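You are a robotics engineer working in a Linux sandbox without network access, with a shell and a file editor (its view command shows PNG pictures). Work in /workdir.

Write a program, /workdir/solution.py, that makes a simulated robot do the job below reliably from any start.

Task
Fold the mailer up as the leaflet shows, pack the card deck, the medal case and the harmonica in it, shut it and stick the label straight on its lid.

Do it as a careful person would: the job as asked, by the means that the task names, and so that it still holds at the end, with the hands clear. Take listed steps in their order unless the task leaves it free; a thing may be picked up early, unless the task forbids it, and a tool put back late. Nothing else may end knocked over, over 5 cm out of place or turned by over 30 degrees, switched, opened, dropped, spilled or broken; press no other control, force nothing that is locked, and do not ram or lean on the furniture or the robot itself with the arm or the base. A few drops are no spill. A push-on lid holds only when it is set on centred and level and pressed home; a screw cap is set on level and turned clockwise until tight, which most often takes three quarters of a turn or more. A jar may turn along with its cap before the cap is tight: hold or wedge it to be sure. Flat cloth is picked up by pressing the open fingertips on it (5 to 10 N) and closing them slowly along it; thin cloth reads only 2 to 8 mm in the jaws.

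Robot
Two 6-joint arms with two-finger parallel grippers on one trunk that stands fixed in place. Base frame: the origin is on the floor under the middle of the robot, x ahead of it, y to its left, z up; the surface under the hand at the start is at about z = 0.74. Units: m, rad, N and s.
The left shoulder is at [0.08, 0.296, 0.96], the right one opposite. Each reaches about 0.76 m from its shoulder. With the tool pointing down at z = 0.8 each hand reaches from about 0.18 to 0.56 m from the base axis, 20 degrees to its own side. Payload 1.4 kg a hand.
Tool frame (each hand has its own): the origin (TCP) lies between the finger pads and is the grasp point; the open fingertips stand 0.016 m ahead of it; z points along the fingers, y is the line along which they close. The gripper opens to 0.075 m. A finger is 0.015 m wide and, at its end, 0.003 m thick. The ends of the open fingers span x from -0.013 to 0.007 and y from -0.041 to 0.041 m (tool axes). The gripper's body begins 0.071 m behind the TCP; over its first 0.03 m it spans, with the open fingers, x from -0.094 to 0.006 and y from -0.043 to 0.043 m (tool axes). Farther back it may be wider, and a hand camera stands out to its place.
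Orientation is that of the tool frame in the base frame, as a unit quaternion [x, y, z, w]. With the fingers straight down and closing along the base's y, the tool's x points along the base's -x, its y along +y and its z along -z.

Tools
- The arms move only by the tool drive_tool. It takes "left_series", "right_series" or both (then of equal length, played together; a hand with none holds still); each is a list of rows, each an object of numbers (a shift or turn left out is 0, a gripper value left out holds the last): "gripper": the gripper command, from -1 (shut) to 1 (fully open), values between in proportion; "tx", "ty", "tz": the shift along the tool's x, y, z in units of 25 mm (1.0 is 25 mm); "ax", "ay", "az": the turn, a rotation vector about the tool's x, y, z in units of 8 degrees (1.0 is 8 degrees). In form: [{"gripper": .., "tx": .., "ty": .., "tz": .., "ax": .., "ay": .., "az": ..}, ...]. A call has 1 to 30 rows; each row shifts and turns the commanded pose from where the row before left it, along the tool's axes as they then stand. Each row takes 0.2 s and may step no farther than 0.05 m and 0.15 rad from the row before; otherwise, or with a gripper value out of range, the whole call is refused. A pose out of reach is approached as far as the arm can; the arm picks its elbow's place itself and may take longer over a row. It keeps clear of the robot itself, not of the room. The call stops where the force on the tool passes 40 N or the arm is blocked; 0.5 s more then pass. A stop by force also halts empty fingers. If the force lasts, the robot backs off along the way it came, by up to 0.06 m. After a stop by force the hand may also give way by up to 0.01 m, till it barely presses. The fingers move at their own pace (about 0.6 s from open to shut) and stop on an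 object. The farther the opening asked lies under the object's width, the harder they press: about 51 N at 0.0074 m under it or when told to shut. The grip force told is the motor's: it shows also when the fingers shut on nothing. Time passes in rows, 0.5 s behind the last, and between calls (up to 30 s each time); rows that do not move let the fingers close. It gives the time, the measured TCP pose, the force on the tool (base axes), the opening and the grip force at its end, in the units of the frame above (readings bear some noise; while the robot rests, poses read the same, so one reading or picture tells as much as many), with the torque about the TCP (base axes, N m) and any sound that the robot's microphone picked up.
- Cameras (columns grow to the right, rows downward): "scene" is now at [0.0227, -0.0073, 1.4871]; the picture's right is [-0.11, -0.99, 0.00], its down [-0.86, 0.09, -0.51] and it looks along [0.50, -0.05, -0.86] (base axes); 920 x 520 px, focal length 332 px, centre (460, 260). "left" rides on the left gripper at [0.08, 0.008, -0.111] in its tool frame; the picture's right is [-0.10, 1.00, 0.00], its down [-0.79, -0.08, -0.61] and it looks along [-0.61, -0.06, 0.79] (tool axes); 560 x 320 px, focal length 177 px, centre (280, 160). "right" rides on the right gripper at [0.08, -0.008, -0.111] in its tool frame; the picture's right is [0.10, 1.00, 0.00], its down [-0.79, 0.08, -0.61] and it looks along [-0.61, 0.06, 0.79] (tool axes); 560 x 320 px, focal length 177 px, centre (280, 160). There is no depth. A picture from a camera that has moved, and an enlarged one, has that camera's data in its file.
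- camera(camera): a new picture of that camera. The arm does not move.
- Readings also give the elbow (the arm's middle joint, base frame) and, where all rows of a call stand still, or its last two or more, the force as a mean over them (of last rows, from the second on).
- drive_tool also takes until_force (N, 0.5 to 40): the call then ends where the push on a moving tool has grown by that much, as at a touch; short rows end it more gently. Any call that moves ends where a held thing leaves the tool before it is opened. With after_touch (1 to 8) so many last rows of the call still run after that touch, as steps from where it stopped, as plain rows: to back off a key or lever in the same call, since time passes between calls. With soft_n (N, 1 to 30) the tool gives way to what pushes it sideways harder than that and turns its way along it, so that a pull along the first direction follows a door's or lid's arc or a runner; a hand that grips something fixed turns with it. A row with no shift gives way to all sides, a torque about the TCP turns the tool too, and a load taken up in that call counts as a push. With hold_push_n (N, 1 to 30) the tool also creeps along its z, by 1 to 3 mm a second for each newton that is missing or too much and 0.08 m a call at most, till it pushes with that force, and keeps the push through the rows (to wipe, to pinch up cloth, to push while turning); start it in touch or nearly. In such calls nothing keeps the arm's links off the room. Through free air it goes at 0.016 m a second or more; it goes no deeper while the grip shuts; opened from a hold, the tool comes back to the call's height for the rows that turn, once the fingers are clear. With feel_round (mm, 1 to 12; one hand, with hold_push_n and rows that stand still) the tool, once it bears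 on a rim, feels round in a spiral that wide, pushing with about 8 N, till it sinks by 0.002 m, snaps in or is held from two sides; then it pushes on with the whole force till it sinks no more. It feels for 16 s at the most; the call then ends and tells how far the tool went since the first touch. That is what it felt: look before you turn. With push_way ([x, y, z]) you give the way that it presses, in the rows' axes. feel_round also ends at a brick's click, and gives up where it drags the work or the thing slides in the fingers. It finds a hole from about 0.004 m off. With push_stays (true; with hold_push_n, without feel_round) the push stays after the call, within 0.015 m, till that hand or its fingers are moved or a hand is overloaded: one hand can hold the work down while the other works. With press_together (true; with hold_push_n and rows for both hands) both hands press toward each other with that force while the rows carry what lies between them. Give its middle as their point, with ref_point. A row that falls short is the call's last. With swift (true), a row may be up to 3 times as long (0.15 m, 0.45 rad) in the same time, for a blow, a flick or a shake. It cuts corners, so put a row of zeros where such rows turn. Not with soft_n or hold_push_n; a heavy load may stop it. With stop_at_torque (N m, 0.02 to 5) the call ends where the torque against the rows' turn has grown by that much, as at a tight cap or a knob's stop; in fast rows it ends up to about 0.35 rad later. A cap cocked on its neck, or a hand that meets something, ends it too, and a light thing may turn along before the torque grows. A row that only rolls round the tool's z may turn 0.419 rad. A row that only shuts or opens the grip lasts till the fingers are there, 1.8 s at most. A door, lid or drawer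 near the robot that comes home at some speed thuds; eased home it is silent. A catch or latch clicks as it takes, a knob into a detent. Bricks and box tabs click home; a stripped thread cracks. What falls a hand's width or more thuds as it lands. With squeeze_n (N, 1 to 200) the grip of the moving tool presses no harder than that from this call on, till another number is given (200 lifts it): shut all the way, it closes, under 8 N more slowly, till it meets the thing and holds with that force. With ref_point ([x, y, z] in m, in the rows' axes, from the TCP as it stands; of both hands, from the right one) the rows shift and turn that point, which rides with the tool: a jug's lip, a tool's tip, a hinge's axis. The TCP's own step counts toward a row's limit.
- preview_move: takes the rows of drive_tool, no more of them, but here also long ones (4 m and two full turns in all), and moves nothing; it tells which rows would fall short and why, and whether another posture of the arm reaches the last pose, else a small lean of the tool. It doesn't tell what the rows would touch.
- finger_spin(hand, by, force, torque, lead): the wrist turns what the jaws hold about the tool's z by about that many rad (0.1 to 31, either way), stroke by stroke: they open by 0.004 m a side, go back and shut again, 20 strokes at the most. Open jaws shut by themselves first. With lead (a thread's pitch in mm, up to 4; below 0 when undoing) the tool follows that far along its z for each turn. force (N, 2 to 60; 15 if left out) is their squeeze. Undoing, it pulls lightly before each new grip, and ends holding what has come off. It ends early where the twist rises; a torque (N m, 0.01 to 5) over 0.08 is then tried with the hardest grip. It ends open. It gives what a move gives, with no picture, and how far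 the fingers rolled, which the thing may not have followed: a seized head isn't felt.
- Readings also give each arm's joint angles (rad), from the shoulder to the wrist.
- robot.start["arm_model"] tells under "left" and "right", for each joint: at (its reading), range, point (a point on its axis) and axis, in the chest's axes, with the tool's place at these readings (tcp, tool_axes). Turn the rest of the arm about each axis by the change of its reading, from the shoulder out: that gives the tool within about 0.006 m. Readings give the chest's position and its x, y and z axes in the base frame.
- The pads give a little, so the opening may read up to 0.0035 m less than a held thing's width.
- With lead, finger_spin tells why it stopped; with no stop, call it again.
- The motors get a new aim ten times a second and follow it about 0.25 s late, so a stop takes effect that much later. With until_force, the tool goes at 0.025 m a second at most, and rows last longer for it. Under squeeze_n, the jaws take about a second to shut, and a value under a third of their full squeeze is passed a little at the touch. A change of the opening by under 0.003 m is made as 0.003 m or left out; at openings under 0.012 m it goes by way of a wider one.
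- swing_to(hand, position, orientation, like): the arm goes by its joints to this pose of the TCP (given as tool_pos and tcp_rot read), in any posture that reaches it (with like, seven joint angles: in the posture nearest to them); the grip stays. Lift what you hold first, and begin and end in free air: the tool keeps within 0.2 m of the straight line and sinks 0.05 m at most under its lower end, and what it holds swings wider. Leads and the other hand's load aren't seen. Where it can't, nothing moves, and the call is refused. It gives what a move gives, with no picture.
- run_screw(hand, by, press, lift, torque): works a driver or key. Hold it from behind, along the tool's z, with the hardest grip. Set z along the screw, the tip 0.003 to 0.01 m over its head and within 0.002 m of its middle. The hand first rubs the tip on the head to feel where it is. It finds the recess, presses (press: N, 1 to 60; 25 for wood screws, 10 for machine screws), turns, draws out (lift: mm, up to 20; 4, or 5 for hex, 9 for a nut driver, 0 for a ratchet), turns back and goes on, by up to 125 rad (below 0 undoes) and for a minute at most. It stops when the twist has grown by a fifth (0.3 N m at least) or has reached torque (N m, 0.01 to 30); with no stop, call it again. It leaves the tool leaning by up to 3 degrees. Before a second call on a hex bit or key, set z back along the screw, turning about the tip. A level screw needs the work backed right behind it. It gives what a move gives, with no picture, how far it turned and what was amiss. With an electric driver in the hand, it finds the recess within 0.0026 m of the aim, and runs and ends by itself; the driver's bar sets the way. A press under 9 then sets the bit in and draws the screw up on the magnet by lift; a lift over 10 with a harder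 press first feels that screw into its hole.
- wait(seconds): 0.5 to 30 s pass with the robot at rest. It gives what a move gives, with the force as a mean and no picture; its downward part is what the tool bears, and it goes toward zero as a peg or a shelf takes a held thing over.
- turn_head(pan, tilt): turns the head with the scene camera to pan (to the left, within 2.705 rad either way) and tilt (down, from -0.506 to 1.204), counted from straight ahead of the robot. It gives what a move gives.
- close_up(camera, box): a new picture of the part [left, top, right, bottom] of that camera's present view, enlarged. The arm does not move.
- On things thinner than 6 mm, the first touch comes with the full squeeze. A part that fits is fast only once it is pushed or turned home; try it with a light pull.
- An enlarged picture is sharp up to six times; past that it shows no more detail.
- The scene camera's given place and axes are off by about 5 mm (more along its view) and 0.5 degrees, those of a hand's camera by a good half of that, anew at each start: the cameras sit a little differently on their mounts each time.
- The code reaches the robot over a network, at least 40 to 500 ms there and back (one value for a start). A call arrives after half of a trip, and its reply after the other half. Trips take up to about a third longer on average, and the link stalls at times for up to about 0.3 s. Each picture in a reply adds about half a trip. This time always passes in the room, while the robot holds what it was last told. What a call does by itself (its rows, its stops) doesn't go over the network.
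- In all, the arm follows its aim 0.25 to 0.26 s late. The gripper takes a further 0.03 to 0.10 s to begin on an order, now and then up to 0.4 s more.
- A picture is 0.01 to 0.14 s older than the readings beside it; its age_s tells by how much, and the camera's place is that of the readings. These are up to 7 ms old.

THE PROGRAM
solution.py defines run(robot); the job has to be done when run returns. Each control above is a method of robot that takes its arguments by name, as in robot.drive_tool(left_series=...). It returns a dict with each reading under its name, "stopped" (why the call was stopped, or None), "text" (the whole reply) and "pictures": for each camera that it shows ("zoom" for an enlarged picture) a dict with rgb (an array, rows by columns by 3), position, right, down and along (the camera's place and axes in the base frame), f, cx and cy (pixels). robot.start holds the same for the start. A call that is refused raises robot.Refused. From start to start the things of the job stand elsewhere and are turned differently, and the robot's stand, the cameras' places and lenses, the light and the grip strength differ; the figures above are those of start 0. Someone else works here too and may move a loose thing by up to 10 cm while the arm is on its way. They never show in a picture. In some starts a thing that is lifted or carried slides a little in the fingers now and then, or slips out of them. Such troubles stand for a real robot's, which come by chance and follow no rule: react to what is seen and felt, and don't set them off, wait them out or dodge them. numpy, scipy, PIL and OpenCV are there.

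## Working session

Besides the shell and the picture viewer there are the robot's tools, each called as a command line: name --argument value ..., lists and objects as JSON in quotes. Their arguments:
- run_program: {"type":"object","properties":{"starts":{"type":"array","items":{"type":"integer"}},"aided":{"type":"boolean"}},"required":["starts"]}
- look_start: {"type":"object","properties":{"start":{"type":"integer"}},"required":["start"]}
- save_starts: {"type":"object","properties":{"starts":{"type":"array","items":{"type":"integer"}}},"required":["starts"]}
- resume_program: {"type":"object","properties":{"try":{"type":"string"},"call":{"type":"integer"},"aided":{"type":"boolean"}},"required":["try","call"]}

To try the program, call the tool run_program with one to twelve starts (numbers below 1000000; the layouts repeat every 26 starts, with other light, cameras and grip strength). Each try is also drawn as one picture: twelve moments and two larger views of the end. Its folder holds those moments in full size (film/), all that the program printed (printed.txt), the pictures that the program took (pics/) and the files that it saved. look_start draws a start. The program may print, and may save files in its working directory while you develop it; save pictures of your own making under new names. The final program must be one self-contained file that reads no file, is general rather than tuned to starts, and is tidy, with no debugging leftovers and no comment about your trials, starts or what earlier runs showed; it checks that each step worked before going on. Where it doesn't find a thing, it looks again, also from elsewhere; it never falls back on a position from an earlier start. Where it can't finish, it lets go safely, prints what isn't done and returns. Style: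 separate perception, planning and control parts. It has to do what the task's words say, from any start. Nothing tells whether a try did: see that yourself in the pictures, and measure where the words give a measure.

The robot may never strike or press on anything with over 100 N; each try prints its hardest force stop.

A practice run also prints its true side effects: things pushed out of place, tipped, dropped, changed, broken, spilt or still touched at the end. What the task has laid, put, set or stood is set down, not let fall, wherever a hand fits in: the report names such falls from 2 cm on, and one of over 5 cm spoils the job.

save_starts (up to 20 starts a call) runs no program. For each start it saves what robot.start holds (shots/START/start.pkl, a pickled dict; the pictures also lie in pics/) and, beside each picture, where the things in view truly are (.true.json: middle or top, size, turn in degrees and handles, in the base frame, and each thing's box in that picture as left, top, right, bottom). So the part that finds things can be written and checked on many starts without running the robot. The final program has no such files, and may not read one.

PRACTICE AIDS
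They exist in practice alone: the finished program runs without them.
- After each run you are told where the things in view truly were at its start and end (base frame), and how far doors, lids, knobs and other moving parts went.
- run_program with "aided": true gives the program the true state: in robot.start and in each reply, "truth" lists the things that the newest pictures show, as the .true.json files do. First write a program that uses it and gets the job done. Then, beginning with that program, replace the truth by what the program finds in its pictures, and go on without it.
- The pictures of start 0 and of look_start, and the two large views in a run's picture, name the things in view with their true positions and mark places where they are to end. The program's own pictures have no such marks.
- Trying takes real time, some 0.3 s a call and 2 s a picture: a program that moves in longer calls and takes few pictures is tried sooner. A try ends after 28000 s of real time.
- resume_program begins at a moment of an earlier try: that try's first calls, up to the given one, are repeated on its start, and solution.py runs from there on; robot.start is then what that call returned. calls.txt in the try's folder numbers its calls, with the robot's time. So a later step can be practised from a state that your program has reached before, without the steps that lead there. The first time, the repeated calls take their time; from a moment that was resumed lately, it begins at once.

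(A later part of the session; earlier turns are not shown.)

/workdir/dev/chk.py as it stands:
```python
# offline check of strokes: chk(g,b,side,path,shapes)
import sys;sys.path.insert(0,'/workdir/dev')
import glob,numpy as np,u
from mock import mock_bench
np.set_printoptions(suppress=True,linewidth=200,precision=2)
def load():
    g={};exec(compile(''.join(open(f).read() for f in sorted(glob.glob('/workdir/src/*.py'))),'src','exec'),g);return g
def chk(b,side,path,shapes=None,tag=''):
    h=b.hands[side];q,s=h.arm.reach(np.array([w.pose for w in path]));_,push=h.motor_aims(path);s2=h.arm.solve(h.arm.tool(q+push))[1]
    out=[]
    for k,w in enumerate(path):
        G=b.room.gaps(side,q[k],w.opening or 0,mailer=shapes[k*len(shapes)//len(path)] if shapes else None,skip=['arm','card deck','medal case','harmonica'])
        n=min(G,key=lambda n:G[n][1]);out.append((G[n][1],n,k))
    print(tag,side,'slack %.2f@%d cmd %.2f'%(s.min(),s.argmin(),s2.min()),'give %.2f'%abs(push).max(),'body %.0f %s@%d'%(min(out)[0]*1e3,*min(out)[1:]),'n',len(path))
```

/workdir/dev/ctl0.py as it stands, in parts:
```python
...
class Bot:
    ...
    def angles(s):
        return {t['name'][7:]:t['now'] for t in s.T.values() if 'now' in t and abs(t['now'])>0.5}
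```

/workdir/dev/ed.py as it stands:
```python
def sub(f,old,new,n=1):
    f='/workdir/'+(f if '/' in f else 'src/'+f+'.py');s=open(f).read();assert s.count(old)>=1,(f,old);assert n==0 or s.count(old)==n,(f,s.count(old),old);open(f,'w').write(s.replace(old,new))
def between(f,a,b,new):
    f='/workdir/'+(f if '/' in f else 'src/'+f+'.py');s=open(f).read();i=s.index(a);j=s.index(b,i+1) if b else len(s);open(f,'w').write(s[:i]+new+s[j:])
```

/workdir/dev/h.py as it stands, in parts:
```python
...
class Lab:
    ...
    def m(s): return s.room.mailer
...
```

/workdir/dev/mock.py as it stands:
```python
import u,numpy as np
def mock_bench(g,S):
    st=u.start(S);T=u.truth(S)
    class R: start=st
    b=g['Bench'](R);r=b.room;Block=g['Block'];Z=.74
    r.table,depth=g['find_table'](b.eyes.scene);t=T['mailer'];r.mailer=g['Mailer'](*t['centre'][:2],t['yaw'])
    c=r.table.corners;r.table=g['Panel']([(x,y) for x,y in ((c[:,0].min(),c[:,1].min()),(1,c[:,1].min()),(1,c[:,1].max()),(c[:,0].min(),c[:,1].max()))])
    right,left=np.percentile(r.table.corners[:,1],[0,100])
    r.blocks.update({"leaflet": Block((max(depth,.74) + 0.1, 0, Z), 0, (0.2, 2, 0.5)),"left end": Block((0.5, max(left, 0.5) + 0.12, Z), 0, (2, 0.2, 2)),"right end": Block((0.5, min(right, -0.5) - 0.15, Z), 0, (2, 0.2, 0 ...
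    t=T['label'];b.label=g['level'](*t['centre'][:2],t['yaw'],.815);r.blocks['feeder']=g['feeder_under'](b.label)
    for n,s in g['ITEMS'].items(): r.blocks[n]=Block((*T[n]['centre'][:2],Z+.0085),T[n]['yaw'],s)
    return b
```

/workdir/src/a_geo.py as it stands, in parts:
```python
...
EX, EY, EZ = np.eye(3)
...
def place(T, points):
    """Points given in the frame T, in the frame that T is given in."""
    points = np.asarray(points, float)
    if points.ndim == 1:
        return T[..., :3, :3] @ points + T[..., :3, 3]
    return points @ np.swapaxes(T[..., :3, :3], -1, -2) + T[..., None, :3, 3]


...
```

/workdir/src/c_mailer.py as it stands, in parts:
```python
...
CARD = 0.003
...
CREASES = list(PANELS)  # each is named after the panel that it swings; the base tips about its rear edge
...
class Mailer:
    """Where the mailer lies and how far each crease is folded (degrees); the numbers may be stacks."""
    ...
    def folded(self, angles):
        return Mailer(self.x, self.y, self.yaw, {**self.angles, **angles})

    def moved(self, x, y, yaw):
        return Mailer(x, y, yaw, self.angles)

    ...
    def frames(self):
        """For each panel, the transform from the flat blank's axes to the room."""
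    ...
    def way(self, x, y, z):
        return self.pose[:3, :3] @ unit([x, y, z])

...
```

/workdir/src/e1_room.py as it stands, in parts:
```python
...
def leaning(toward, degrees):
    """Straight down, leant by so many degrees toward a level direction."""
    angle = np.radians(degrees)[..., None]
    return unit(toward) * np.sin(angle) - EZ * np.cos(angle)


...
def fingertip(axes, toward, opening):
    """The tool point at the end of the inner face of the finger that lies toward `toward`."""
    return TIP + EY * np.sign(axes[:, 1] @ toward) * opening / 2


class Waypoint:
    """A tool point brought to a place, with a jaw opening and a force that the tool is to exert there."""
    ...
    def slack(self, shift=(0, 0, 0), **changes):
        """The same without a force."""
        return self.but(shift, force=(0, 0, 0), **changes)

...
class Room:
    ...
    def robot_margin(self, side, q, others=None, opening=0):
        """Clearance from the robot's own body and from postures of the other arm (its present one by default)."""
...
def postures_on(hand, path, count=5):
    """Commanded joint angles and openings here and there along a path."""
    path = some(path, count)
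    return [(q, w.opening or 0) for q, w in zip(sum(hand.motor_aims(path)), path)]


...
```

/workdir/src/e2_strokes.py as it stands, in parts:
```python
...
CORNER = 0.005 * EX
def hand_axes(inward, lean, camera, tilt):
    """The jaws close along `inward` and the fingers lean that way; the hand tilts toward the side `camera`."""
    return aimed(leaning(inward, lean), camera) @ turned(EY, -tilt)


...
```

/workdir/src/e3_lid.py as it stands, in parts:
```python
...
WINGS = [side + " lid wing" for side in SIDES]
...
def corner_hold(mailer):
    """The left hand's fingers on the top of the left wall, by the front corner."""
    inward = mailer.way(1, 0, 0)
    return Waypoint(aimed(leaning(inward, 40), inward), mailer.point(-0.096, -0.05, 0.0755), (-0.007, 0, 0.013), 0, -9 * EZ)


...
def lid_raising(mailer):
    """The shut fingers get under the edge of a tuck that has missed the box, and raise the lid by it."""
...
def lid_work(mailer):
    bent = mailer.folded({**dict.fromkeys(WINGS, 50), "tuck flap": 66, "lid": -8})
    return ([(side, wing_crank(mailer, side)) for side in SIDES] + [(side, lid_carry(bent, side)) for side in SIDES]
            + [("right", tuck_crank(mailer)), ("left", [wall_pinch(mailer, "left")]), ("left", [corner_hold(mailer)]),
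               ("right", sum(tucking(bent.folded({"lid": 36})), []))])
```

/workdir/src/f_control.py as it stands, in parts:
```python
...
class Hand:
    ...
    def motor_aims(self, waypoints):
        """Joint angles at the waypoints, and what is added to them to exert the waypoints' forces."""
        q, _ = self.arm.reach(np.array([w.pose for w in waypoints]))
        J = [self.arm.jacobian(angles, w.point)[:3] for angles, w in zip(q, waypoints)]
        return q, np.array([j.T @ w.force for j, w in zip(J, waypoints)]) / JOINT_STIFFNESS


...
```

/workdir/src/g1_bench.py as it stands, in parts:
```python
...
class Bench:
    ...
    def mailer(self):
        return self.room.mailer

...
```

```bash
cd /workdir && cat src/e2_strokes.py | sed -n 1,60p && cat exp/t2.py exp/dbg.py dev/h2.py && ls runs | tail -5
```

```text
# ======================================================================
# Planning: strokes that fold the walls
# ======================================================================
# Card keeps a fold only after it has been bent far past it, so each crease is first lifted, then folded over.
# A stroke is a list of waypoints; its tables of rows begin with the angle of the fold.

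YIELD_MOMENT = 0.22
EDGES = {"back wall": ("left lid wing", (-0.104, 0.234)), "front wall": ("front wall", (0.04, -0.1315)),
         **{side + " outer wall": (side + " inner wall", (sign * 0.2487, 0)) for side, sign in SIGN.items()}}
WALL_HANDS = {"back wall": "left", "front wall": "right"}
ROLL = (" outer wall", " wall top", " inner wall")
PALM = np.array([0.006, 0.0, -0.071])
CORNER = 0.005 * EX


def hand_axes(inward, lean, camera, tilt):
    """The jaws close along `inward` and the fingers lean that way; the hand tilts toward the side `camera`."""
    return aimed(leaning(inward, lean), camera) @ turned(EY, -tilt)


def past_edge(T, edge, outward, slope, depth):
    """The place on a panel's outer side that a fingertip reaches when it goes `depth` past the edge."""
    return place(T, [*edge, -CARD / 2]) + depth * (slope if slope @ T[:3, 2] < 0 else -T[:3, :3] @ outward)


def edge_height(mailer, crease):
    """How far above the table the edge is by which a crease is lifted."""
    panel, edge = EDGES[crease]
    return place(mailer.frames()[panel], [*edge, -CARD / 2])[2] - TABLE_Z


def onward(first, rows):
    """A table of rows that starts from the present fold."""
    return [first] + [row for row in rows if row[0] > first[0] + 5]


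def flick(mailer, crease, push):
    """A fingertip bears squarely on the cut edge of a flat flap and takes it up by friction till the crease gives."""
    (panel, edge), hinge = EDGES[crease], PANELS[crease]
    rim, edge = PANELS[panel], np.array([*edge, -CARD / 2])
    out = rim.normals[np.argmax(dot(rim.normals, edge - rim.corners))]
    camera, moment = (-EX, YIELD_MOMENT) if crease == "back wall" else (-EY, 0.65 * YIELD_MOMENT)
    path = []
    for angle in np.linspace(0, 40, 11):
        T = Mailer(mailer.x, mailer.y, mailer.yaw).folded({crease: angle}).frames()[panel]
        along, inward = T[:3, :3] @ unit(camera - out * (out @ camera)), -T[:3, :3] @ out
        fingers = leaning(inward * [1, 1, 0], 7 + 0.3 * angle)
        axes = aimed(fingers - along * (along @ fingers), along)
        lift = moment * min(1.1, angle / 18) / ((edge - hinge.hinge) @ hinge.outward)
        path.append(Waypoint(axes, place(T, edge), fingertip(axes, -inward, 0.05), 0.05, push * inward + lift * T[:3, 2]))
    return path


def wing_lift(shapes, wall):
    """A finger under the left wing leads the mailer through some shapes, in which the crease of a wall bends."""
    (panel, edge), path = EDGES["back wall"], []
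    inward, camera = unit(np.cross(shapes[0].way(1, 0, 0), EZ)), shapes[0].way(-1, 0, 0)
    for shape in shapes:
_fwo = fold_wall_over
def fold_wall_over(b, wall, *a): checkpoint(b, '5_' + wall[:4]); _fwo(b, wall, *a)
_rs = roll_side
def roll_side(b, side): checkpoint(b, '%d_roll' % (6 + (side == 'left'))); _rs(b, side)
def run(robot): VERBOSE[0] = 1; go(robot)
_tr = Bench.travel
def tr(s, side, w, margin=.02, skip=(), exact=True):
    try: _tr(s, side, w, margin, skip, exact)
    except Setback:
        h = s.hands[side]; q, slack = h.arm.reach(w.pose); op = max(h.opening, w.opening or 0)
        log('   NOWAY slack %.2f' % slack, np.round(h.aim, 2), np.round(q, 2), op)
        for x in (h.aim, q): log('     ', {k: (mm(a), mm(b)) for k, (a, b) in s.room.gaps(side, x, op).items() if min(a, b) < .03})
        raise
Bench.travel = tr


# ---------------------------------------------------------------- dev harness
import pickle, base64, time, traceback
np.set_printoptions(suppress=True, linewidth=200)
LOG = open('log.txt', 'w')
def log(*a): print(*a, file=LOG, flush=True)
def mm(v): return np.round(np.asarray(v) * 1e3, 1) if np.ndim(v) else round(float(v) * 1e3, 1)
def short(n): return ''.join(w[0] for w in n.split()).upper() if n != 'lid' else 'LID'
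class Spy:
    def __init__(s, robot, n0=0):
        s._r = robot; s.start = robot.start; s.Refused = robot.Refused; s.n = n0; s.T = {}; s.fresh = {}; s.last = robot.start; s.seen = set(); s.pics = 0
        s.note(robot.start)
    def note(s, r):
        t = r.get('truth') or []
        if isinstance(t, dict): t = t.get('things', [])
        if t: s.fresh = {x['name']: x for x in t}; s.T.update(s.fresh)
        for l in r.get('text', '').split('\n'):
            if l.strip() and not l.startswith(('time', 'left_', 'right_', 'chest', 'head pan', 'left joints allow', 'stops so far', 'right joints allow', 'taken')) and 'of its own' not in l and 'pic' not in l:
                log('   TEXT', s.n, l[:200])
        if r.get('stopped'): log('   STOP', s.n, r['stopped'])
    def __getattr__(s, name):
        f = getattr(s._r, name)
        def call(**k):
            try: r = f(**k)
            except s.Refused as e: log('   REFUSED', s.n, name, str(e)[:200]); raise
            s.n += 1; s.note(r); s.pics += name in ('camera', 'close_up')
            if 'left_tool_pos' in r: s.last = r
            return r
        return call
def freeze(o, memo):
    if isinstance(o, Spy): return ('@robot',)
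    if isinstance(o, dict): return {k: freeze(v, memo) for k, v in o.items()}
    if isinstance(o, list): return [freeze(v, memo) for v in o]
    if type(o).__name__ in globals() and hasattr(o, '__dict__'):
        if id(o) in memo: return ('@ref', id(o))
        memo[id(o)] = 1
        return ('@obj', id(o), type(o).__name__, {k: freeze(v, memo) for k, v in vars(o).items() if not (isinstance(o, View) and np.size(v) > 999)})
    return o
def thaw(o, memo):
    if isinstance(o, dict): return {k: thaw(v, memo) for k, v in o.items()}
    if isinstance(o, list): return [thaw(v, memo) for v in o]
    if isinstance(o, tuple) and len(o) and isinstance(o[0], str) and o[0][0] == '@':
        if o[0] == '@robot': return memo['robot']
        if o[0] == '@obj':
            x = memo[o[1]] = object.__new__(globals()[o[2]]); vars(x).update(thaw(o[3], memo))
        return memo[o[1]]
    return o
def checkpoint(b, name):
    pickle.dump({'n': b.robot.n, 'T': b.robot.T, 'name': name, 'bench': freeze(b, {})}, open(f'cp_{name}.pkl', 'wb'))
    log('CHECKPOINT', name, b.robot.n, 'pics', b.robot.pics, 't %.0f' % b.robot.last.get('time', 0), 'cpu %.0f' % time.process_time())
def make_bench(robot):
    global STATE
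    if robot.start['time'] < 1: return Bench(Spy(robot))
    def off(x):
        b = thaw(pickle.loads(base64.b64decode(x))['bench'], {'robot': None})
        return sum(np.abs(b.hands[s].read_pose[:3, 3] - robot.start[s + '_tool_pos']).sum() for s in SIDES)
    STATE = min(STATES, key=off)
    st = pickle.loads(base64.b64decode(STATE)); spy = Spy(robot, st['n']); spy.T = st['T']
    b = thaw(st['bench'], {'robot': spy}); vars(b).setdefault('tipped', 0)
    for m in (b.mailer, *(b.stations or {}).values()): m.angles.setdefault('base', 0)
    for h in b.hands.values(): vars(h).setdefault('barred', [])
    return b
def log_things(b):
    T = b.robot.T
    for n, P, per in [('mailer', b.mailer.pose, 360), ('label', b.label, 360)] + [(n, b.room.blocks[n].pose, 180) for n in ITEMS if n in b.room.blocks]:
        if n in T and P is not None: log('  THING', n, np.round(P[:2, 3], 3), '%.0f' % yaw_of(P), 'err', mm(P[:2, 3] - T[n]['centre'][:2]), '%.1f' % wrap(yaw_of(P) - T[n]['yaw'], per))
def angles_text(m, T, doubt=None, fresh=()):
    out = []
    for n in CREASES:
        t = T.get('mailer ' + n, {}).get('now') if 'mailer ' + n in fresh else None; a = m.angles[n]
        if n in (doubt or {}) or (t is not None and abs(t - a) > 3) or (t is None and doubt is None and abs(a) > 3):
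            out.append('%s=%.0f' % (short(n), a) + ('' if t is None else '(%.0f)' % t) + ('?%.0f' % doubt[n] if n in (doubt or {}) and doubt[n] > 2 else ''))
    return ' '.join(out)
_measure = Bench.measure
def measure(s, expected, hands, slid):
    fresh = set(); note = s.robot.note
    def note2(r): note(r); fresh.update(s.robot.fresh)
    s.robot.note = note2; m, wrong = _measure(s, expected, hands, slid); del s.robot.note; t = s.robot.T.get('mailer')
    log('  LOOK', s.robot.n, '%.3f %.3f %.1f' % (m.x, m.y, m.yaw), 'e%+.0f,%+.0f,%+.1f' % (*mm(np.subtract((m.x, m.y), t['centre'][:2])), wrap(m.yaw - t['yaw'])) if t else '', 'w%.2f' % wrong, angles_text(m, s.robot.T, {n: 0 for n in expected}, fresh))
    old, s.room.mailer = s.mailer, m; keep(s, 1 + len(hands)); s.room.mailer = old
    return m, wrong
Bench.measure = measure
def trace(name, show=lambda r, *a: ''):
    f = globals()[name]
    def g(*a, **k):
        b = next((x for x in a if isinstance(x, Bench)), None); n = b.robot.n if b else ''
        r = f(*a, **k); log(' ', name, n, *[x for x in a if isinstance(x, str)], show(r, *a)); return r
    globals()[name] = g
def vec(v): return '(' + ' '.join('%.2f' % x for x in v) + ')'
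trace('plan_transfer', lambda r, *a: '%s m%.0f to %s' % (r[0], r[3] * 1e3, vec(r[2][:2, 3])))
trace('plan_pokes', lambda r, *a: 'm%.0f' % (r[1] * 1e3))
trace('plan_stations', lambda r, *a: ' '.join(vec(m.numbers()[:3]) for m in r[0].values()))
trace('measure_blank', lambda r, b, m: '%.3f %.3f %.1f' % tuple(b.mailer.numbers()[:3]) + ' w%.2f' % r[1])
trace('plan_drag', lambda r, room, st: r and '%d/%d span %.2f to %s' % (len(r['left']), len(st), np.linalg.norm(r['left'][0] - r['right'][0]), vec(st[len(r['left']) - 1].numbers()[:3])))
trace('plan_hold', lambda r, *a: r[0] and 'F%.0f o%.0f m%.0f' % (-r[0].force[2], r[0].opening * 1e3, r[1] * 1e3))
trace('plan_label', lambda r, *a: '%s %s %s %s' % (*r[:3], vec(r[3].numbers()[:3])))
trace('label_on_lid', lambda r, b: (r is not None and '%s %.1f' % (mm(r[:2, 3]), yaw_of(r)), {k: v for k, v in b.robot.T.get('label', {}).items() if k in ('centre', 'yaw', 'tilt', 'foot_top_z')}))
trace('find_item', lambda r, *a: '%s %.0f s%.2f' % (vec(r[0].centre[:2]), r[0].yaw, r[1]))
for _n in ('draw_item', 'move_item', 'straighten_back_wall'): trace(_n)
_view = View.__init__
def view_init(s, picture, *a): _view(s, picture, *a); s.rgb = picture['rgb']; SHOWN.append(s); del SHOWN[:-3]
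View.__init__ = view_init; SHOWN = []; BENCHES = []
def overlay(v, b):
    im = np.ascontiguousarray((255 * (v.rgb[..., ::-1] / 255.) ** .8).astype(np.uint8)); k = 920 / im.shape[1]; im = cv2.resize(im, (920, 520), interpolation=cv2.INTER_CUBIC)
    def dots(P, c):
        for p in v.pixels(P[(P - v.eye) @ v.pose[:3, 2] > .02]): cv2.circle(im, tuple(int(x) for x in np.clip((p + .5) * k, -9, 999)), 1, c, -1)
    F = stacked_frames(b.mailer.numbers()); P = np.einsum('nij,nj->ni', F[RIM.panel][:, :3, :3], RIM.points) + F[RIM.panel][:, :3, 3]
    dots(P[nearness(F, v.eye, P - v.eye) < 1 + .004 / np.linalg.norm(P - v.eye, axis=1)], (255, 255, 0))
    for h in b.hands.values(): dots(place(h.pose, [TIP + [x, y * h.opening / 2, 0] for x in (-.005, 0, .005) for y in (-1, 1)]), (0, 0, 255))
    return im
def keep(b, count):
    if not isinstance(b.robot._r.start.get('truth'), type(None)) or 1:
        for i, v in enumerate(SHOWN[-count:]): cv2.imwrite('ov_%03d_%d.jpg' % (b.robot.n, i), overlay(v, b), [1, 85])
def snap(b, *cams):
    for c in cams: b.eyes.from_hand(c) if isinstance(c, str) and c in SIDES else b.eyes.close_up(b.mailer.point(0, 0, .05), .16) if isinstance(c, str) else b.eyes.close_up(c, .06)
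    keep(b, len(cams)); log('  SNAP', b.robot.n, angles_text(b.mailer, b.robot.T, None, b.robot.fresh))
def st(b, side, tag=''):
    h = b.hands[side]; I = inverse(b.mailer.pose); r = lambda v: '(' + ' '.join('%.0f' % x for x in v) + ')'
    log(f"   {b.robot.n:3d} {tag} {side[0]} at{r(1e3 * place(I, place(h.pose, h.goal.point)))} miss{r(1e3 * I[:3, :3] @ h.miss())} F{r(I[:3, :3] @ h.force())} w{h.opening * 1e3:.0f}")
_follow = Controller.follow; VERBOSE = [0]
def follow(s, pace=0.008, **paths):
    _follow(s, pace, **paths)
    if VERBOSE[0] and BENCHES:
        name = [f.name for f in traceback.extract_stack() if f.name not in ('follow', 'move', 'g')][-1]
        for side in paths: st(BENCHES[-1], side, name)
Controller.follow = follow
_init = Setback.__init__
def setback_init(s, *a):
    Exception.__init__(s, *a); log('  SETBACK', BENCHES[-1].robot.n if BENCHES else '', *a, '<', ' '.join(f.name for f in traceback.extract_stack()[-7:-1] if f.name not in ('g', '<lambda>', 'follow', 'move', 'play', 'go', 'run', 'carry_out')))
Setback.__init__ = setback_init
def go(robot, last=99, tries=None):
    global TRIES
    TRIES = tries or TRIES
    b = make_bench(robot); BENCHES.append(b); k0 = int(pickle.loads(base64.b64decode(STATE))['name'].split('_')[0]) if 'STATE' in globals() else 0
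    vars(b.control).setdefault('clicks', 0)
    if b.stations and 'lid' not in b.stations: b.stations['lid'] = Mailer(.425, 0, -90)
    try:
        for k, (name, step, creases) in enumerate(STEPS[:last + 1]):
            if k < k0: continue
            if k > max(2, k0): checkpoint(b, str(k))
            log('==', k, name); trouble = carry_out(b, step, creases)
            if trouble: log('GAVE UP', k, trouble); print('GAVE UP', k, trouble); b.stand_back(); return
        checkpoint(b, str(k + 1)); print('DONE', k)
    except Exception: log('FAILED', b.robot.n, ''.join(l for l in traceback.format_exc().splitlines(True) if not l.startswith('    '))[-700:]); print('CRASH', k)
077_start7
078_start12
079_start12
080_start12
081_start12
```

```bash
cd /workdir && cat > dev/q25.py <<'E'
import sys;sys.path.insert(0,'/workdir/dev')
from chk import *
g=load();globals().update(g)
b=mock_bench(g,12)
box=Mailer(.425,0,-90).folded({**{n:90 for n in CREASES if n!='base'},'lid':66,'tuck flap':57,**dict.fromkeys(WINGS,88)})
def raising(mailer,lean,tilt,x=0):
    back = mailer.way(0, 1, 0)
    axes, path = hand_axes(back, lean, mailer.way(1, 0, 0), tilt), []
    for share in np.linspace(0, 1, 8):
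        T = mailer.folded({"lid": mailer.angles["lid"] * (1 - share) + 20 * share}).frames()["tuck flap"]
        tip = place(T, [x, 0.3135, CARD / 2 + 0.005 * (share == 0)]) + 0.018 * leaning(back, lean)
        path.append(Waypoint(axes, tip, fingertip(axes, back, 0.006) + CORNER, 0, 1.5 * EZ * min(3 * share, 1)))
    return path
print(place(box.frames()['tuck flap'],[[0,.254,0],[0,.3135,0]]))
for lean,tilt in ((55,28),(45,28),(35,28),(35,10),(25,28),(45,0),(45,50),(60,50)):
  for x,y,yaw in ((.425,0,-90),(.41,-.03,-95)):
    b.room.mailer=m=box.moved(x,y,yaw);p=raising(m,lean,tilt);p=[p[0].slack(.025*m.way(0,-1,0))]+p;chk(b,'right',p,[m],str((lean,tilt)))
    print(np.round(1e3*b.room.robot_margin('right',sum(b.hands['right'].motor_aims(p)),postures_on(b.hands['left'],[corner_hold(m)],1),.0)))
E
python3 dev/q25.py
```

```text
[[ 0.37 -0.    0.86]
 [ 0.32 -0.    0.82]]
(55, 28) right slack 0.46@0 cmd 0.46 give 0.03 body -44 body@0 n 9
[-44. -20.  -9.   8.  27.  45.  48.  45.  44.]
(55, 28) right slack 0.42@0 cmd 0.42 give 0.03 body -49 body@0 n 9
[-49. -37. -21.  -1.  18.  33.  41.  45.  44.]
(45, 28) right slack 0.52@0 cmd 0.52 give 0.03 body -15 body@0 n 9
[-15.   5.  19.  37.  51.  47.  44.  43.  45.]
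(45, 28) right slack 0.47@0 cmd 0.47 give 0.02 body -25 body@0 n 9
[-25. -10.   8.  26.  40.  47.  44.  43.  45.]
(35, 28) right slack 0.60@0 cmd 0.60 give 0.02 body 14 body@0 n 9
[14. 33. 45. 51. 44. 41. 40. 42. 45.]
(35, 28) right slack 0.53@0 cmd 0.53 give 0.02 body -0 body@0 n 9
[-0. 19. 33. 42. 45. 41. 40. 42. 45.]
(35, 10) right slack 0.92@0 cmd 0.92 give 0.01 body 14 body@0 n 9
[14. 33. 28. 24. 23. 16. 13. 13. 17.]
(35, 10) right slack 0.87@0 cmd 0.87 give 0.01 body -8 body@0 n 9
[-8. 16. 18. 25. 23. 17. 13. 14. 17.]
(25, 28) right slack 0.70@0 cmd 0.70 give 0.02 body 33 body@0 n 9
[33. 46. 44. 43. 38. 36. 37. 41. 45.]
(25, 28) right slack 0.62@0 cmd 0.62 give 0.02 body 20 body@0 n 9
[20. 45. 44. 43. 38. 36. 37. 41. 45.]
(45, 0) right slack 0.81@0 cmd 0.81 give 0.02 body -15 body@0 n 9
[-15.   5.  17.  23.  18.  10.   3.  -1.  -2.]
(45, 0) right slack 0.78@0 cmd 0.78 give 0.02 body -31 body@0 n 9
[-31.  -6.  -4.   7.  19.  11.   3.  -1.  -2.]
(45, 50) right slack 0.28@0 cmd 0.28 give 0.03 body -13 body@0 n 9
[-13. -10.  12.  31.  50.  63.  57.  55.  56.]
(45, 50) right slack 0.19@0 cmd 0.19 give 0.03 body -29 body@0 n 9
[-29. -13.   4.  20.  36.  52.  57.  55.  56.]
(60, 50) right slack -0.09@0 cmd -0.09 give 0.04 body -52 body@1 n 9
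[-52. -52. -29. -11.   7.  25.  41.  56.  56.]
(60, 50) right slack -0.18@0 cmd -0.18 give 0.04 body -52 body@1 n 9
[-51. -52. -29. -15.   2.  20.  38.  54.  56.]
```

```bash
cd /workdir && python3 - <<'E'
import sys;sys.path.insert(0,'dev')
from ed import *
between('src/e3_lid.py','def lid_raising(mailer):','def lid_work(mailer):','''def lid_raising(mailer):
    """The shut fingers get under the edge of a tuck that has missed the box, and raise the lid by it."""
    back, path = mailer.way(0, 1, 0), []
    for share in np.linspace(0, 1, 8):
        T = mailer.folded({"lid": mailer.angles["lid"] * (1 - share) + 20 * share}).frames()["tuck flap"]
        lean = min(36 + 60 * share, 60)
        axes = hand_axes(back, lean, mailer.way(1, 0, 0), 28)
        tip = place(T, [0, 0.3135, CARD / 2 + 0.005 * (share == 0)]) + 0.02 * leaning(back, lean)
        path.append(Waypoint(axes, tip, fingertip(axes, back, 0.006) + CORNER, 0, 1.5 * EZ * min(3 * share, 1)))
    return path


''')
E
sed -n '/def lid_raising/,/def lid_work/p' src/e3_lid.py; python3 dev/q24.py | head -6; dev/mk dbg+all; time python3 dev/dry.py "[0,3]" "GAVE|FAILED|File|Error|DONE"
```

```text
def lid_raising(mailer):
    """The shut fingers get under the edge of a tuck that has missed the box, and raise the lid by it."""
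    back, path = mailer.way(0, 1, 0), []
    for share in np.linspace(0, 1, 8):
        T = mailer.folded({"lid": mailer.angles["lid"] * (1 - share) + 20 * share}).frames()["tuck flap"]
        lean = min(36 + 60 * share, 60)
        axes = hand_axes(back, lean, mailer.way(1, 0, 0), 28)
        tip = place(T, [0, 0.3135, CARD / 2 + 0.005 * (share == 0)]) + 0.02 * leaning(back, lean)
        path.append(Waypoint(axes, tip, fingertip(axes, back, 0.006) + CORNER, 0, 1.5 * EZ * min(3 * share, 1)))
    return path


def lid_work(mailer):
 right slack 0.51@4 cmd 0.51 give 0.03 body 8 body@4 n 9
[10. 31. 21. 14. 12. 31. 49. 44. 43.]
 right slack 0.45@4 cmd 0.45 give 0.03 body -3 body@0 n 9
[-3. 16.  9.  4.  3. 22. 36. 44. 43.]
 right slack 0.56@4 cmd 0.57 give 0.03 body 22 body@4 n 9
[27. 49. 37. 29. 27. 44. 49. 45. 43.]
DONE 11
0 rows 3549 t28 
DONE 11
3 rows 3380 t29 
real	0m59.063s
user	0m57.718s
sys	0m1.500s
```

```bash
cd /workdir && cat src/g6_label.py src/e4_label.py src/g3_items.py src/g2_survey.py
```

```text
# ======================================================================
# The job: the label
# ======================================================================

def shift_shut_box(bench, goal):
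    """Slide the shut box between a fingertip of each hand."""
    stages, paths = stages_to(bench.mailer, goal), {}
    for side, sign in SIGN.items():
        touches = [Touch(box.point(sign * 0.1, 0, 0.04), box.way(-sign, 0, 0), 5 * box.way(-sign, 0, 0), box) for box in stages]
        paths[side], _ = plan_pokes(bench.room, side, touches, 3)
        if paths[side] is None:
            raise Setback("the box cannot be shifted")
    for side, path in paths.items():
        bench.travel(side, path[0].slack(-0.004 * path[0].force + 0.01 * EZ))
    bench.control.follow(**{side: [path[0].slack(-0.001 * path[0].force), *path, path[-1].slack(),
                                   path[-1].slack(-0.004 * path[-1].force + 0.02 * EZ)] for side, path in paths.items()})
    bench.room.mailer = stages[-1]
    bench.stand_back()
    bench.look(slid=0.008)


def take_label(bench, grip, bend):
    for _ in range(4):
        label = bench.label
        bench.travel("right", label_taking(label, grip, bend)[0][0].but(0.015 * EZ), 0.012)
        if not sight_thing(bench, "label", bench.eyes.from_hand("right"), label[:3, 3], (0.03, 0.03)):
            find_things(bench, ["label"])
        elif np.abs(bench.label - label)[:2, 3].max() < 0.012:
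            closing, peeling = label_taking(bench.label, grip, bend)
            bench.control.move("right", *closing, pace=0.006)
            bench.control.move("right", *peeling)
            return
    raise Setback("the label is not to be seen from the hand")


def label_on_lid(bench):
    """The label's frame in that of its place on the lid, or None if it is not seen there."""
    goal = bench.mailer.pose @ LABEL_ON_LID
    view = bench.eyes.close_up(goal[:3, 3], 0.1)
    label, score = find_label(view, goal, (0.04, 0.04), np.arange(-30, 31, 3), view.card | view.table)
    return inverse(goal) @ label if score > 0.6 else None


def stick_label(bench):
    """The label clings to the fingers, so the left hand pins it to the lid before they let go."""
    if label_on_lid(bench) is not None:
        return
    grip, taking_bend, laying_bend, box = plan_label(bench.room, bench.label)
    if box is not bench.mailer:
        shift_shut_box(bench, box)
    laying, leaving = label_laying(bench.mailer, grip, laying_bend)
    pin, _ = plan_pokes(bench.room, "left", label_dabs(bench.mailer, [(-0.01, 0.028)], 6), 2,
                        postures_on(bench.hands["right"], laying, 2))
    if pin is None:
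        raise Setback("the label cannot be pinned")
    take_label(bench, grip, taking_bend)
    bench.travel("right", laying[0].but(0.02 * EZ))
    bench.control.move("right", *laying, pace=0.005)
    bench.press("left", pin[1])
    bench.control.move("right", *leaving, pace=0.005)
    bench.release("left")
    bench.stand_back()
    if label_on_lid(bench) is None:
        raise Setback("the label is not on the lid")


def press_label(bench):
    """Press the whole label down, from its far end to its near one."""
    label = label_on_lid(bench)
    if label is None:
        raise Setback("the label is not on the lid")
    grid = [(x * (-1) ** k, y, 0) for k, y in enumerate(np.linspace(0.036, -0.036, 5)) for x in (-0.024, 0, 0.024)]
    path, _ = plan_pokes(bench.room, "right", label_dabs(bench.mailer, place(label, grid)[:, :2]), 2)
    if path is None:
        raise Setback("the label is out of reach")
    bench.travel("right", path[0].but(0.015 * EZ))
    bench.control.move("right", *[w for k, w in enumerate(path) for _ in range(1 + (k % 3 == 1))], pace=0.012)
    bench.release("right")
    bench.stand_back()


# ======================================================================
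# Planning: strokes that take and lay the label
# ======================================================================
# The right hand bites the label's overhanging end. A grip is the fingers' skew and the side that the camera is on.

LABEL_BITE, LABEL_OVERHANG, LABEL_DROOP = 0.012, 0.024, 8
LABEL_ON_LID = frame(origin=(0.02, 0, 0.0735))


def label_axes(label, grip, bend):
    """Tool axes on the end of a label, when that end is bent up by an angle; and the way to the upper finger."""
    (skew, flip), bent = grip, label[:3, :3] @ turned(EX, -bend)
    along = bent @ turned(EZ, skew) @ EY
    return aimed(along, flip * np.cross(bent[:, 2], along)), bent[:, 2]


def label_taking(label, grip, bend):
    """The lower finger gets under the label's end and lifts it to the upper one; then the label is peeled off."""
    (axes, up), slope = label_axes(label, grip, bend), label[:3, :3] @ turned(EX, -bend) @ EY
    under = place(label, [0, -LABEL[1] / 2 - 0.003, 0]) + LABEL_BITE * slope
    lifted = place(label, [0, LABEL_OVERHANG - LABEL[1] / 2, 0]) - (LABEL_OVERHANG - LABEL_BITE) * slope
    closing = [Waypoint(axes, tip, fingertip(axes, -up, opening), opening) for tip, opening in (
        (under - 0.007 * up - 0.025 * axes[:, 2], 0.04), (under - 0.007 * up, 0.04), (under, 0.036), (lifted, 0.016))]
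    shut = Waypoint(axes, lifted, opening=0)
    return closing + [shut] * 3, [shut.but(rise * EZ - 0.2 * rise * label[:3, 1]) for rise in (0.02, 0.05, 0.08)]


def label_laying(mailer, grip, bend):
    """The label's far end meets the lid first, and the rest is let down from there; then the fingers leave."""
    goal, free = mailer.pose @ LABEL_ON_LID, LABEL[1] - LABEL_BITE
    axes, touch = label_axes(goal, grip, bend)[0], free * np.sin(np.radians(bend + LABEL_DROOP))
    laying = [Waypoint(axes, place(goal, [0, LABEL[1] / 2 - np.sqrt((chord * free) ** 2 - z ** 2), z]), opening=0)
              for z, chord in zip(np.linspace(touch, 0.012, 4), (1, 0.975, 0.975, 0.99))]
    loose = laying[-1].but(0.004 * EZ, opening=0.012)
    leaving = [loose] * 3 + [loose.but(-0.028 * goal[:3, 1]), loose.but(0.035 * EZ - 0.035 * goal[:3, 1])]
    return [laying[0].but(0.025 * EZ)] + laying, leaving


def label_dabs(mailer, spots, force=5):
    """Touches that press on spots of the label, with a hop before each and after the last."""
    tops = place(mailer.pose @ LABEL_ON_LID, [(x, y, 0) for x, y in spots])
    return [Touch(top + rise * EZ, -EZ, -push * EZ, mailer) for top in tops for rise, push in ((0.012, 0), (0, force), (0.012, 0))]


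# ======================================================================
# The job: moving the items and laying the blank ready
# ======================================================================

def holding(pose, opening):
    return Waypoint(pose[:3, :3], place(pose, PAD), PAD, opening)


def draw_item(bench, name):
    """Drag an item that cannot be grasped to where it can, with a fingertip on its top."""
    item = bench.room.blocks[name]
    side = "left" if item.centre[1] > 0 else "right"
    shift = plan_drawing(bench.room, name)
    spot = place(item.pose, [0.015 * np.sign(shift @ item.pose[:3, 0]), 0, item.size[2] / 2])
    touches = [Touch(spot + shift * share, -EZ, -4 * EZ + 2 * unit(shift) * (share > 0), bench.mailer) for share in np.linspace(0, 1, 6)]
    del bench.room.blocks[name]
    path, _ = plan_pokes(bench.room, side, touches, 3)
    bench.room.blocks[name] = item
    if path is None:
        raise Setback(f"the {name} is out of reach")
    bench.press(side, path[0])
    bench.control.move(side, *path, pace=0.01)
    bench.release(side)
    find_things(bench, [name])


def pick_up(bench, name, places, costs, lift, skip):
    """Take an item, in a way that suits one of some places for it; gives the hand, the grasp and the place."""
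    room, control = bench.room, bench.control
    for _ in range(6):
        side, grasp, goal, margin = plan_transfer(room, name, places, costs, lift, skip)
        if margin < 0.001:
            draw_item(bench, name)
            continue
        item, hand = room.blocks[name], bench.hands[side]
        bench.park(OTHER[side])
        bench.travel(side, holding(item.pose @ grasp, WIDE_OPEN).but(0.04 * EZ))
        if not sight_thing(bench, name, bench.eyes.from_hand(side), item.centre, (0.11, 0.11)):
            find_things(bench, [name])
            continue
        seen = room.blocks[name]
        if np.linalg.norm(seen.centre - item.centre) > 0.015 or abs(seen.yaw - item.yaw) > 12:
            continue
        down = holding(seen.pose @ grasp, WIDE_OPEN)
        control.move(side, down.but(0.025 * EZ), down)
        control.grip(side, 12)
        if abs(hand.opening - item.size[1]) < 0.007:
            return side, grasp, goal
        bench.let_go(side, opening=WIDE_OPEN)
    raise Setback(f"the {name} cannot be picked up")


def move_item(bench, name, places, costs, lift=0.035, skip=()):
    """Carry an item to the best of some places and set it down there."""
    side, grasp, goal = pick_up(bench, name, places, costs, lift, skip)
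    hand, control, item = bench.hands[side], bench.control, bench.room.blocks.pop(name)
    bench.carried = name
    x, y = item.size[:2] / 2 - 0.01
    hand.arm.load = capsule_spheres([(5, *place(inverse(grasp), [[-x, v, 0], [x, v, 0]]), 0.012) for v in (-y, y)])
    down = holding(goal @ grasp, 0)
    control.move(side, hand.goal.but(0.03 * EZ))
    bench.travel(side, down.but(lift * EZ), 0.012)
    control.move(side, down.but(0.01 * EZ), pace=0.012)
    control.move(side, down, down.but(force=-2 * EZ), pace=0.005)
    if abs(hand.opening - item.size[1]) > 0.007:
        raise Setback(f"the {name} has slipped")
    hand.arm.load, control.settings, loose = NO_LOAD, {"squeeze_n": 200}, down.but(opening=item.size[1] + 0.012)
    control.move(side, *[loose.but(force=-EZ)] * 3, loose.but(lift * EZ), pace=0.012)
    bench.room.blocks[name], bench.carried = Block(goal[:3, 3], yaw_of(goal), item.size), None
    return side


def clear_ground(bench):
    """Choose where the mailer is to be folded, and move the items that lie in its way."""
    room = bench.room
    find_things(bench, ["label", *ITEMS])
    bench.stations, covered = plan_stations(room)
    swept = [place(stage.pose, spots_on(PANELS, 0.01)) for stage in plan_slide(room, bench.mailer, bench.stations["walls"])]
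    ground = Ground(np.concatenate([covered, *swept]))
    for name in ITEMS:
        if ground.gap(room.blocks[name].pose, room.blocks[name].size) < 0.02:
            move_item(bench, name, *parking_places(room, name, ground), skip=bench.mailer.lying())


def drag_along(bench, tracks, force=8):
    """Press two fingertips on the card and lead them along their tracks."""
    paths = {}
    for side, track in tracks.items():
        pulls = 0.55 * force * unit(np.diff(track, axis=0, prepend=track[:1]))
        paths[side] = [Waypoint(poking(bench.hands[side].arm, spot), spot, TIP, 0, pull - force * EZ)
                       for spot, pull in zip(track, pulls)]
    for side in SIDES:
        bench.park(side)
    for side, path in paths.items():
        bench.travel(side, path[0].slack(0.025 * EZ))
    bench.control.follow(**{side: [path[0].slack(), path[0]] for side, path in paths.items()})
    bench.control.follow(0.012, **paths)
    bench.control.follow(**{side: [path[-1].but(force=-force * EZ), path[-1].slack(), path[-1].slack(0.04 * EZ)]
                            for side, path in paths.items()})


def lay_blank(bench):
    """Drag the flat blank to where its long walls are folded."""
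    goal = bench.stations["walls"]
    for _ in range(9):
        measure_blank(bench, find_blank(look_out(bench, LOOKOUTS[0]))[0])
        if is_near(bench.mailer, goal):
            return
        tracks = plan_drag(bench.room, plan_slide(bench.room, bench.mailer, goal))
        if tracks is None:
            break
        drag_along(bench, tracks)
    raise Setback("the blank cannot be dragged into place")


# ======================================================================
# The job: finding things and calibrating
# ======================================================================

LOOKOUTS = ((0.22, 0.41, 1.01), (0.33, 0.17, 1.0), (0.4, 0.42, 0.96), (0.23, 0.24, 1.0))
FLAT = [0.3] * len(CREASES)


def look_out(bench, lookout):
    for side in SIDES:
        bench.park(side, lookout)
    return bench.eyes.overview()


def measure_blank(bench, rough):
    view = bench.eyes.close_up(place(rough.pose, OUTLINE), 0.03)
    bench.room.mailer, wrong = fit_mailer([view], rough, np.r_[0.01, 0.01, 2.4, FLAT])
    return view, wrong


def find_mailer(bench):
    """Find the table and the flat blank on it, and set the head's camera right by the blank."""
    bench.control.take(bench.robot.turn_head(pan=0, tilt=1.05))
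    for lookout in LOOKOUTS:
        view = look_out(bench, lookout)
        bench.room.table, depth = find_table(view)
        rough, score = find_blank(view)
        depth = max(depth, place(rough.pose, OUTLINE)[:, 0].max() + 0.02)
        right, left = np.percentile(bench.room.table.corners[:, 1], [0, 100])
        bench.room.blocks.update({"leaflet": Block((depth + 0.1, 0, TABLE_Z), 0, (0.2, 2, 0.5)),
                                  "left end": Block((0.5, max(left, 0.5) + 0.12, TABLE_Z), 0, (2, 0.2, 2)),
                                  "right end": Block((0.5, min(right, -0.5) - 0.15, TABLE_Z), 0, (2, 0.2, 0.2))})
        if score > 0.45:
            view, wrong = measure_blank(bench, rough)
            if locate_camera(view, bench.mailer, np.repeat([0.006, 0.009], 3)) is not None:
                bench.eyes.scene_correction = view.pose @ inverse(view.stated)
                return
    raise Setback("the mailer is not to be seen")


def find_mailer_again(bench, creases):
    """With the hands away, look for the mailer ever farther from where and how it should be."""
    def near(mailer, spread, slid):
        bench.room.mailer = mailer
        return bench.measure({name: (mailer.angles[name], spread) for name in creases}, (), slid)

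    look_out(bench, LOOKOUTS[0])
    guess, fits = bench.mailer, []
    for spread, slid in ((20, 0.015), (30, 0.03), (20, 0.06), (45, 0.03), (30, 0.08), (45, 0.05)):
        fits.append(near(guess, spread, slid))
        for narrowed in (slid / 3, 0.004):
            fits.append(near(min(fits, key=lambda fit: fit[1])[0], spread, narrowed))
        mailer, wrong = min(fits, key=lambda fit: fit[1])
        if wrong < 0.05:
            break
    bench.room.mailer = mailer
    bench.look({name: (mailer.angles[name], 5) for name in creases})


def calibrate(bench, side):
    """Learn an arm's errors from what its camera sees of the flat blank."""
    hand, eyes, blank = bench.hands[side], bench.eyes, bench.mailer
    sightings = []
    for q in plan_sightings(bench.room, side, eyes.mounts[side], 9):
        pose = hand.arm.true_tool(q)
        bench.travel(side, Waypoint(pose[:3, :3], place(pose, TIP), opening=WIDE_OPEN), 0.05, exact=False)
        view = eyes.from_hand(side)
        information = locate_camera(view, blank, np.repeat([0.015, 0.05] if len(sightings) < 3 else [0.01, 0.025], 3))
        if information is not None:
            sightings.append((hand.q, view.pose, information))
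            hand.arm.errors, misfits = fit_arm(hand.arm, eyes.mounts[side], sightings)
    bench.park(side, LOOKOUTS[0])
    measure_blank(bench, find_blank(eyes.overview())[0])
    moved = np.abs(bench.mailer.pose - blank.pose)
    if moved[:2, 3].max() > 0.002 or moved[0, :2].max() > 0.01:
        raise Setback("the mailer has moved")
    if len(sightings) < 6 or np.median(misfits) > 2.5:
        raise Setback(f"the {side} hand's camera does not agree with its arm")


def sight_thing(bench, name, view, middle, half):
    """Note where an item or the label lies, if the view shows it well enough."""
    room = bench.room
    if name == "label":
        label, score = find_feeder(view, middle, half)
        if score > 0.5:
            bench.label, room.blocks["feeder"] = label, feeder_under(label)
        return score > 0.5
    others = [block for other, block in room.blocks.items() if other != name and other in (*ITEMS, "feeder")]
    item, score = find_item(view, name, middle, half, hidden_by(view, room.mailer, others))
    if score > 0.55:
        known = room.blocks.get(name, item)
        room.blocks[name] = Block(item.centre, known.yaw + wrap(item.yaw - known.yaw, 180), item.size)
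    return score > 0.55


def find_things(bench, names):
    """Look for things all over the table, with the arms here and there, till each one has been seen."""
    missing = list(names)
    for lookout in LOOKOUTS:
        view = look_out(bench, lookout)
        for name in list(missing):
            if sight_thing(bench, name, view, (0.47, 0), (0.33, 0.68)):
                middle = bench.label[:3, 3] if name == "label" else bench.room.blocks[name].centre
                if sight_thing(bench, name, bench.eyes.close_up(middle, 0.11), middle, (0.03, 0.03)):
                    missing.remove(name)
        if not missing:
            return
    raise Setback("not to be seen: " + ", ".join(missing))
```

```bash
cd /workdir && dev/mk dbg+t2
```

```text
(no output)
```

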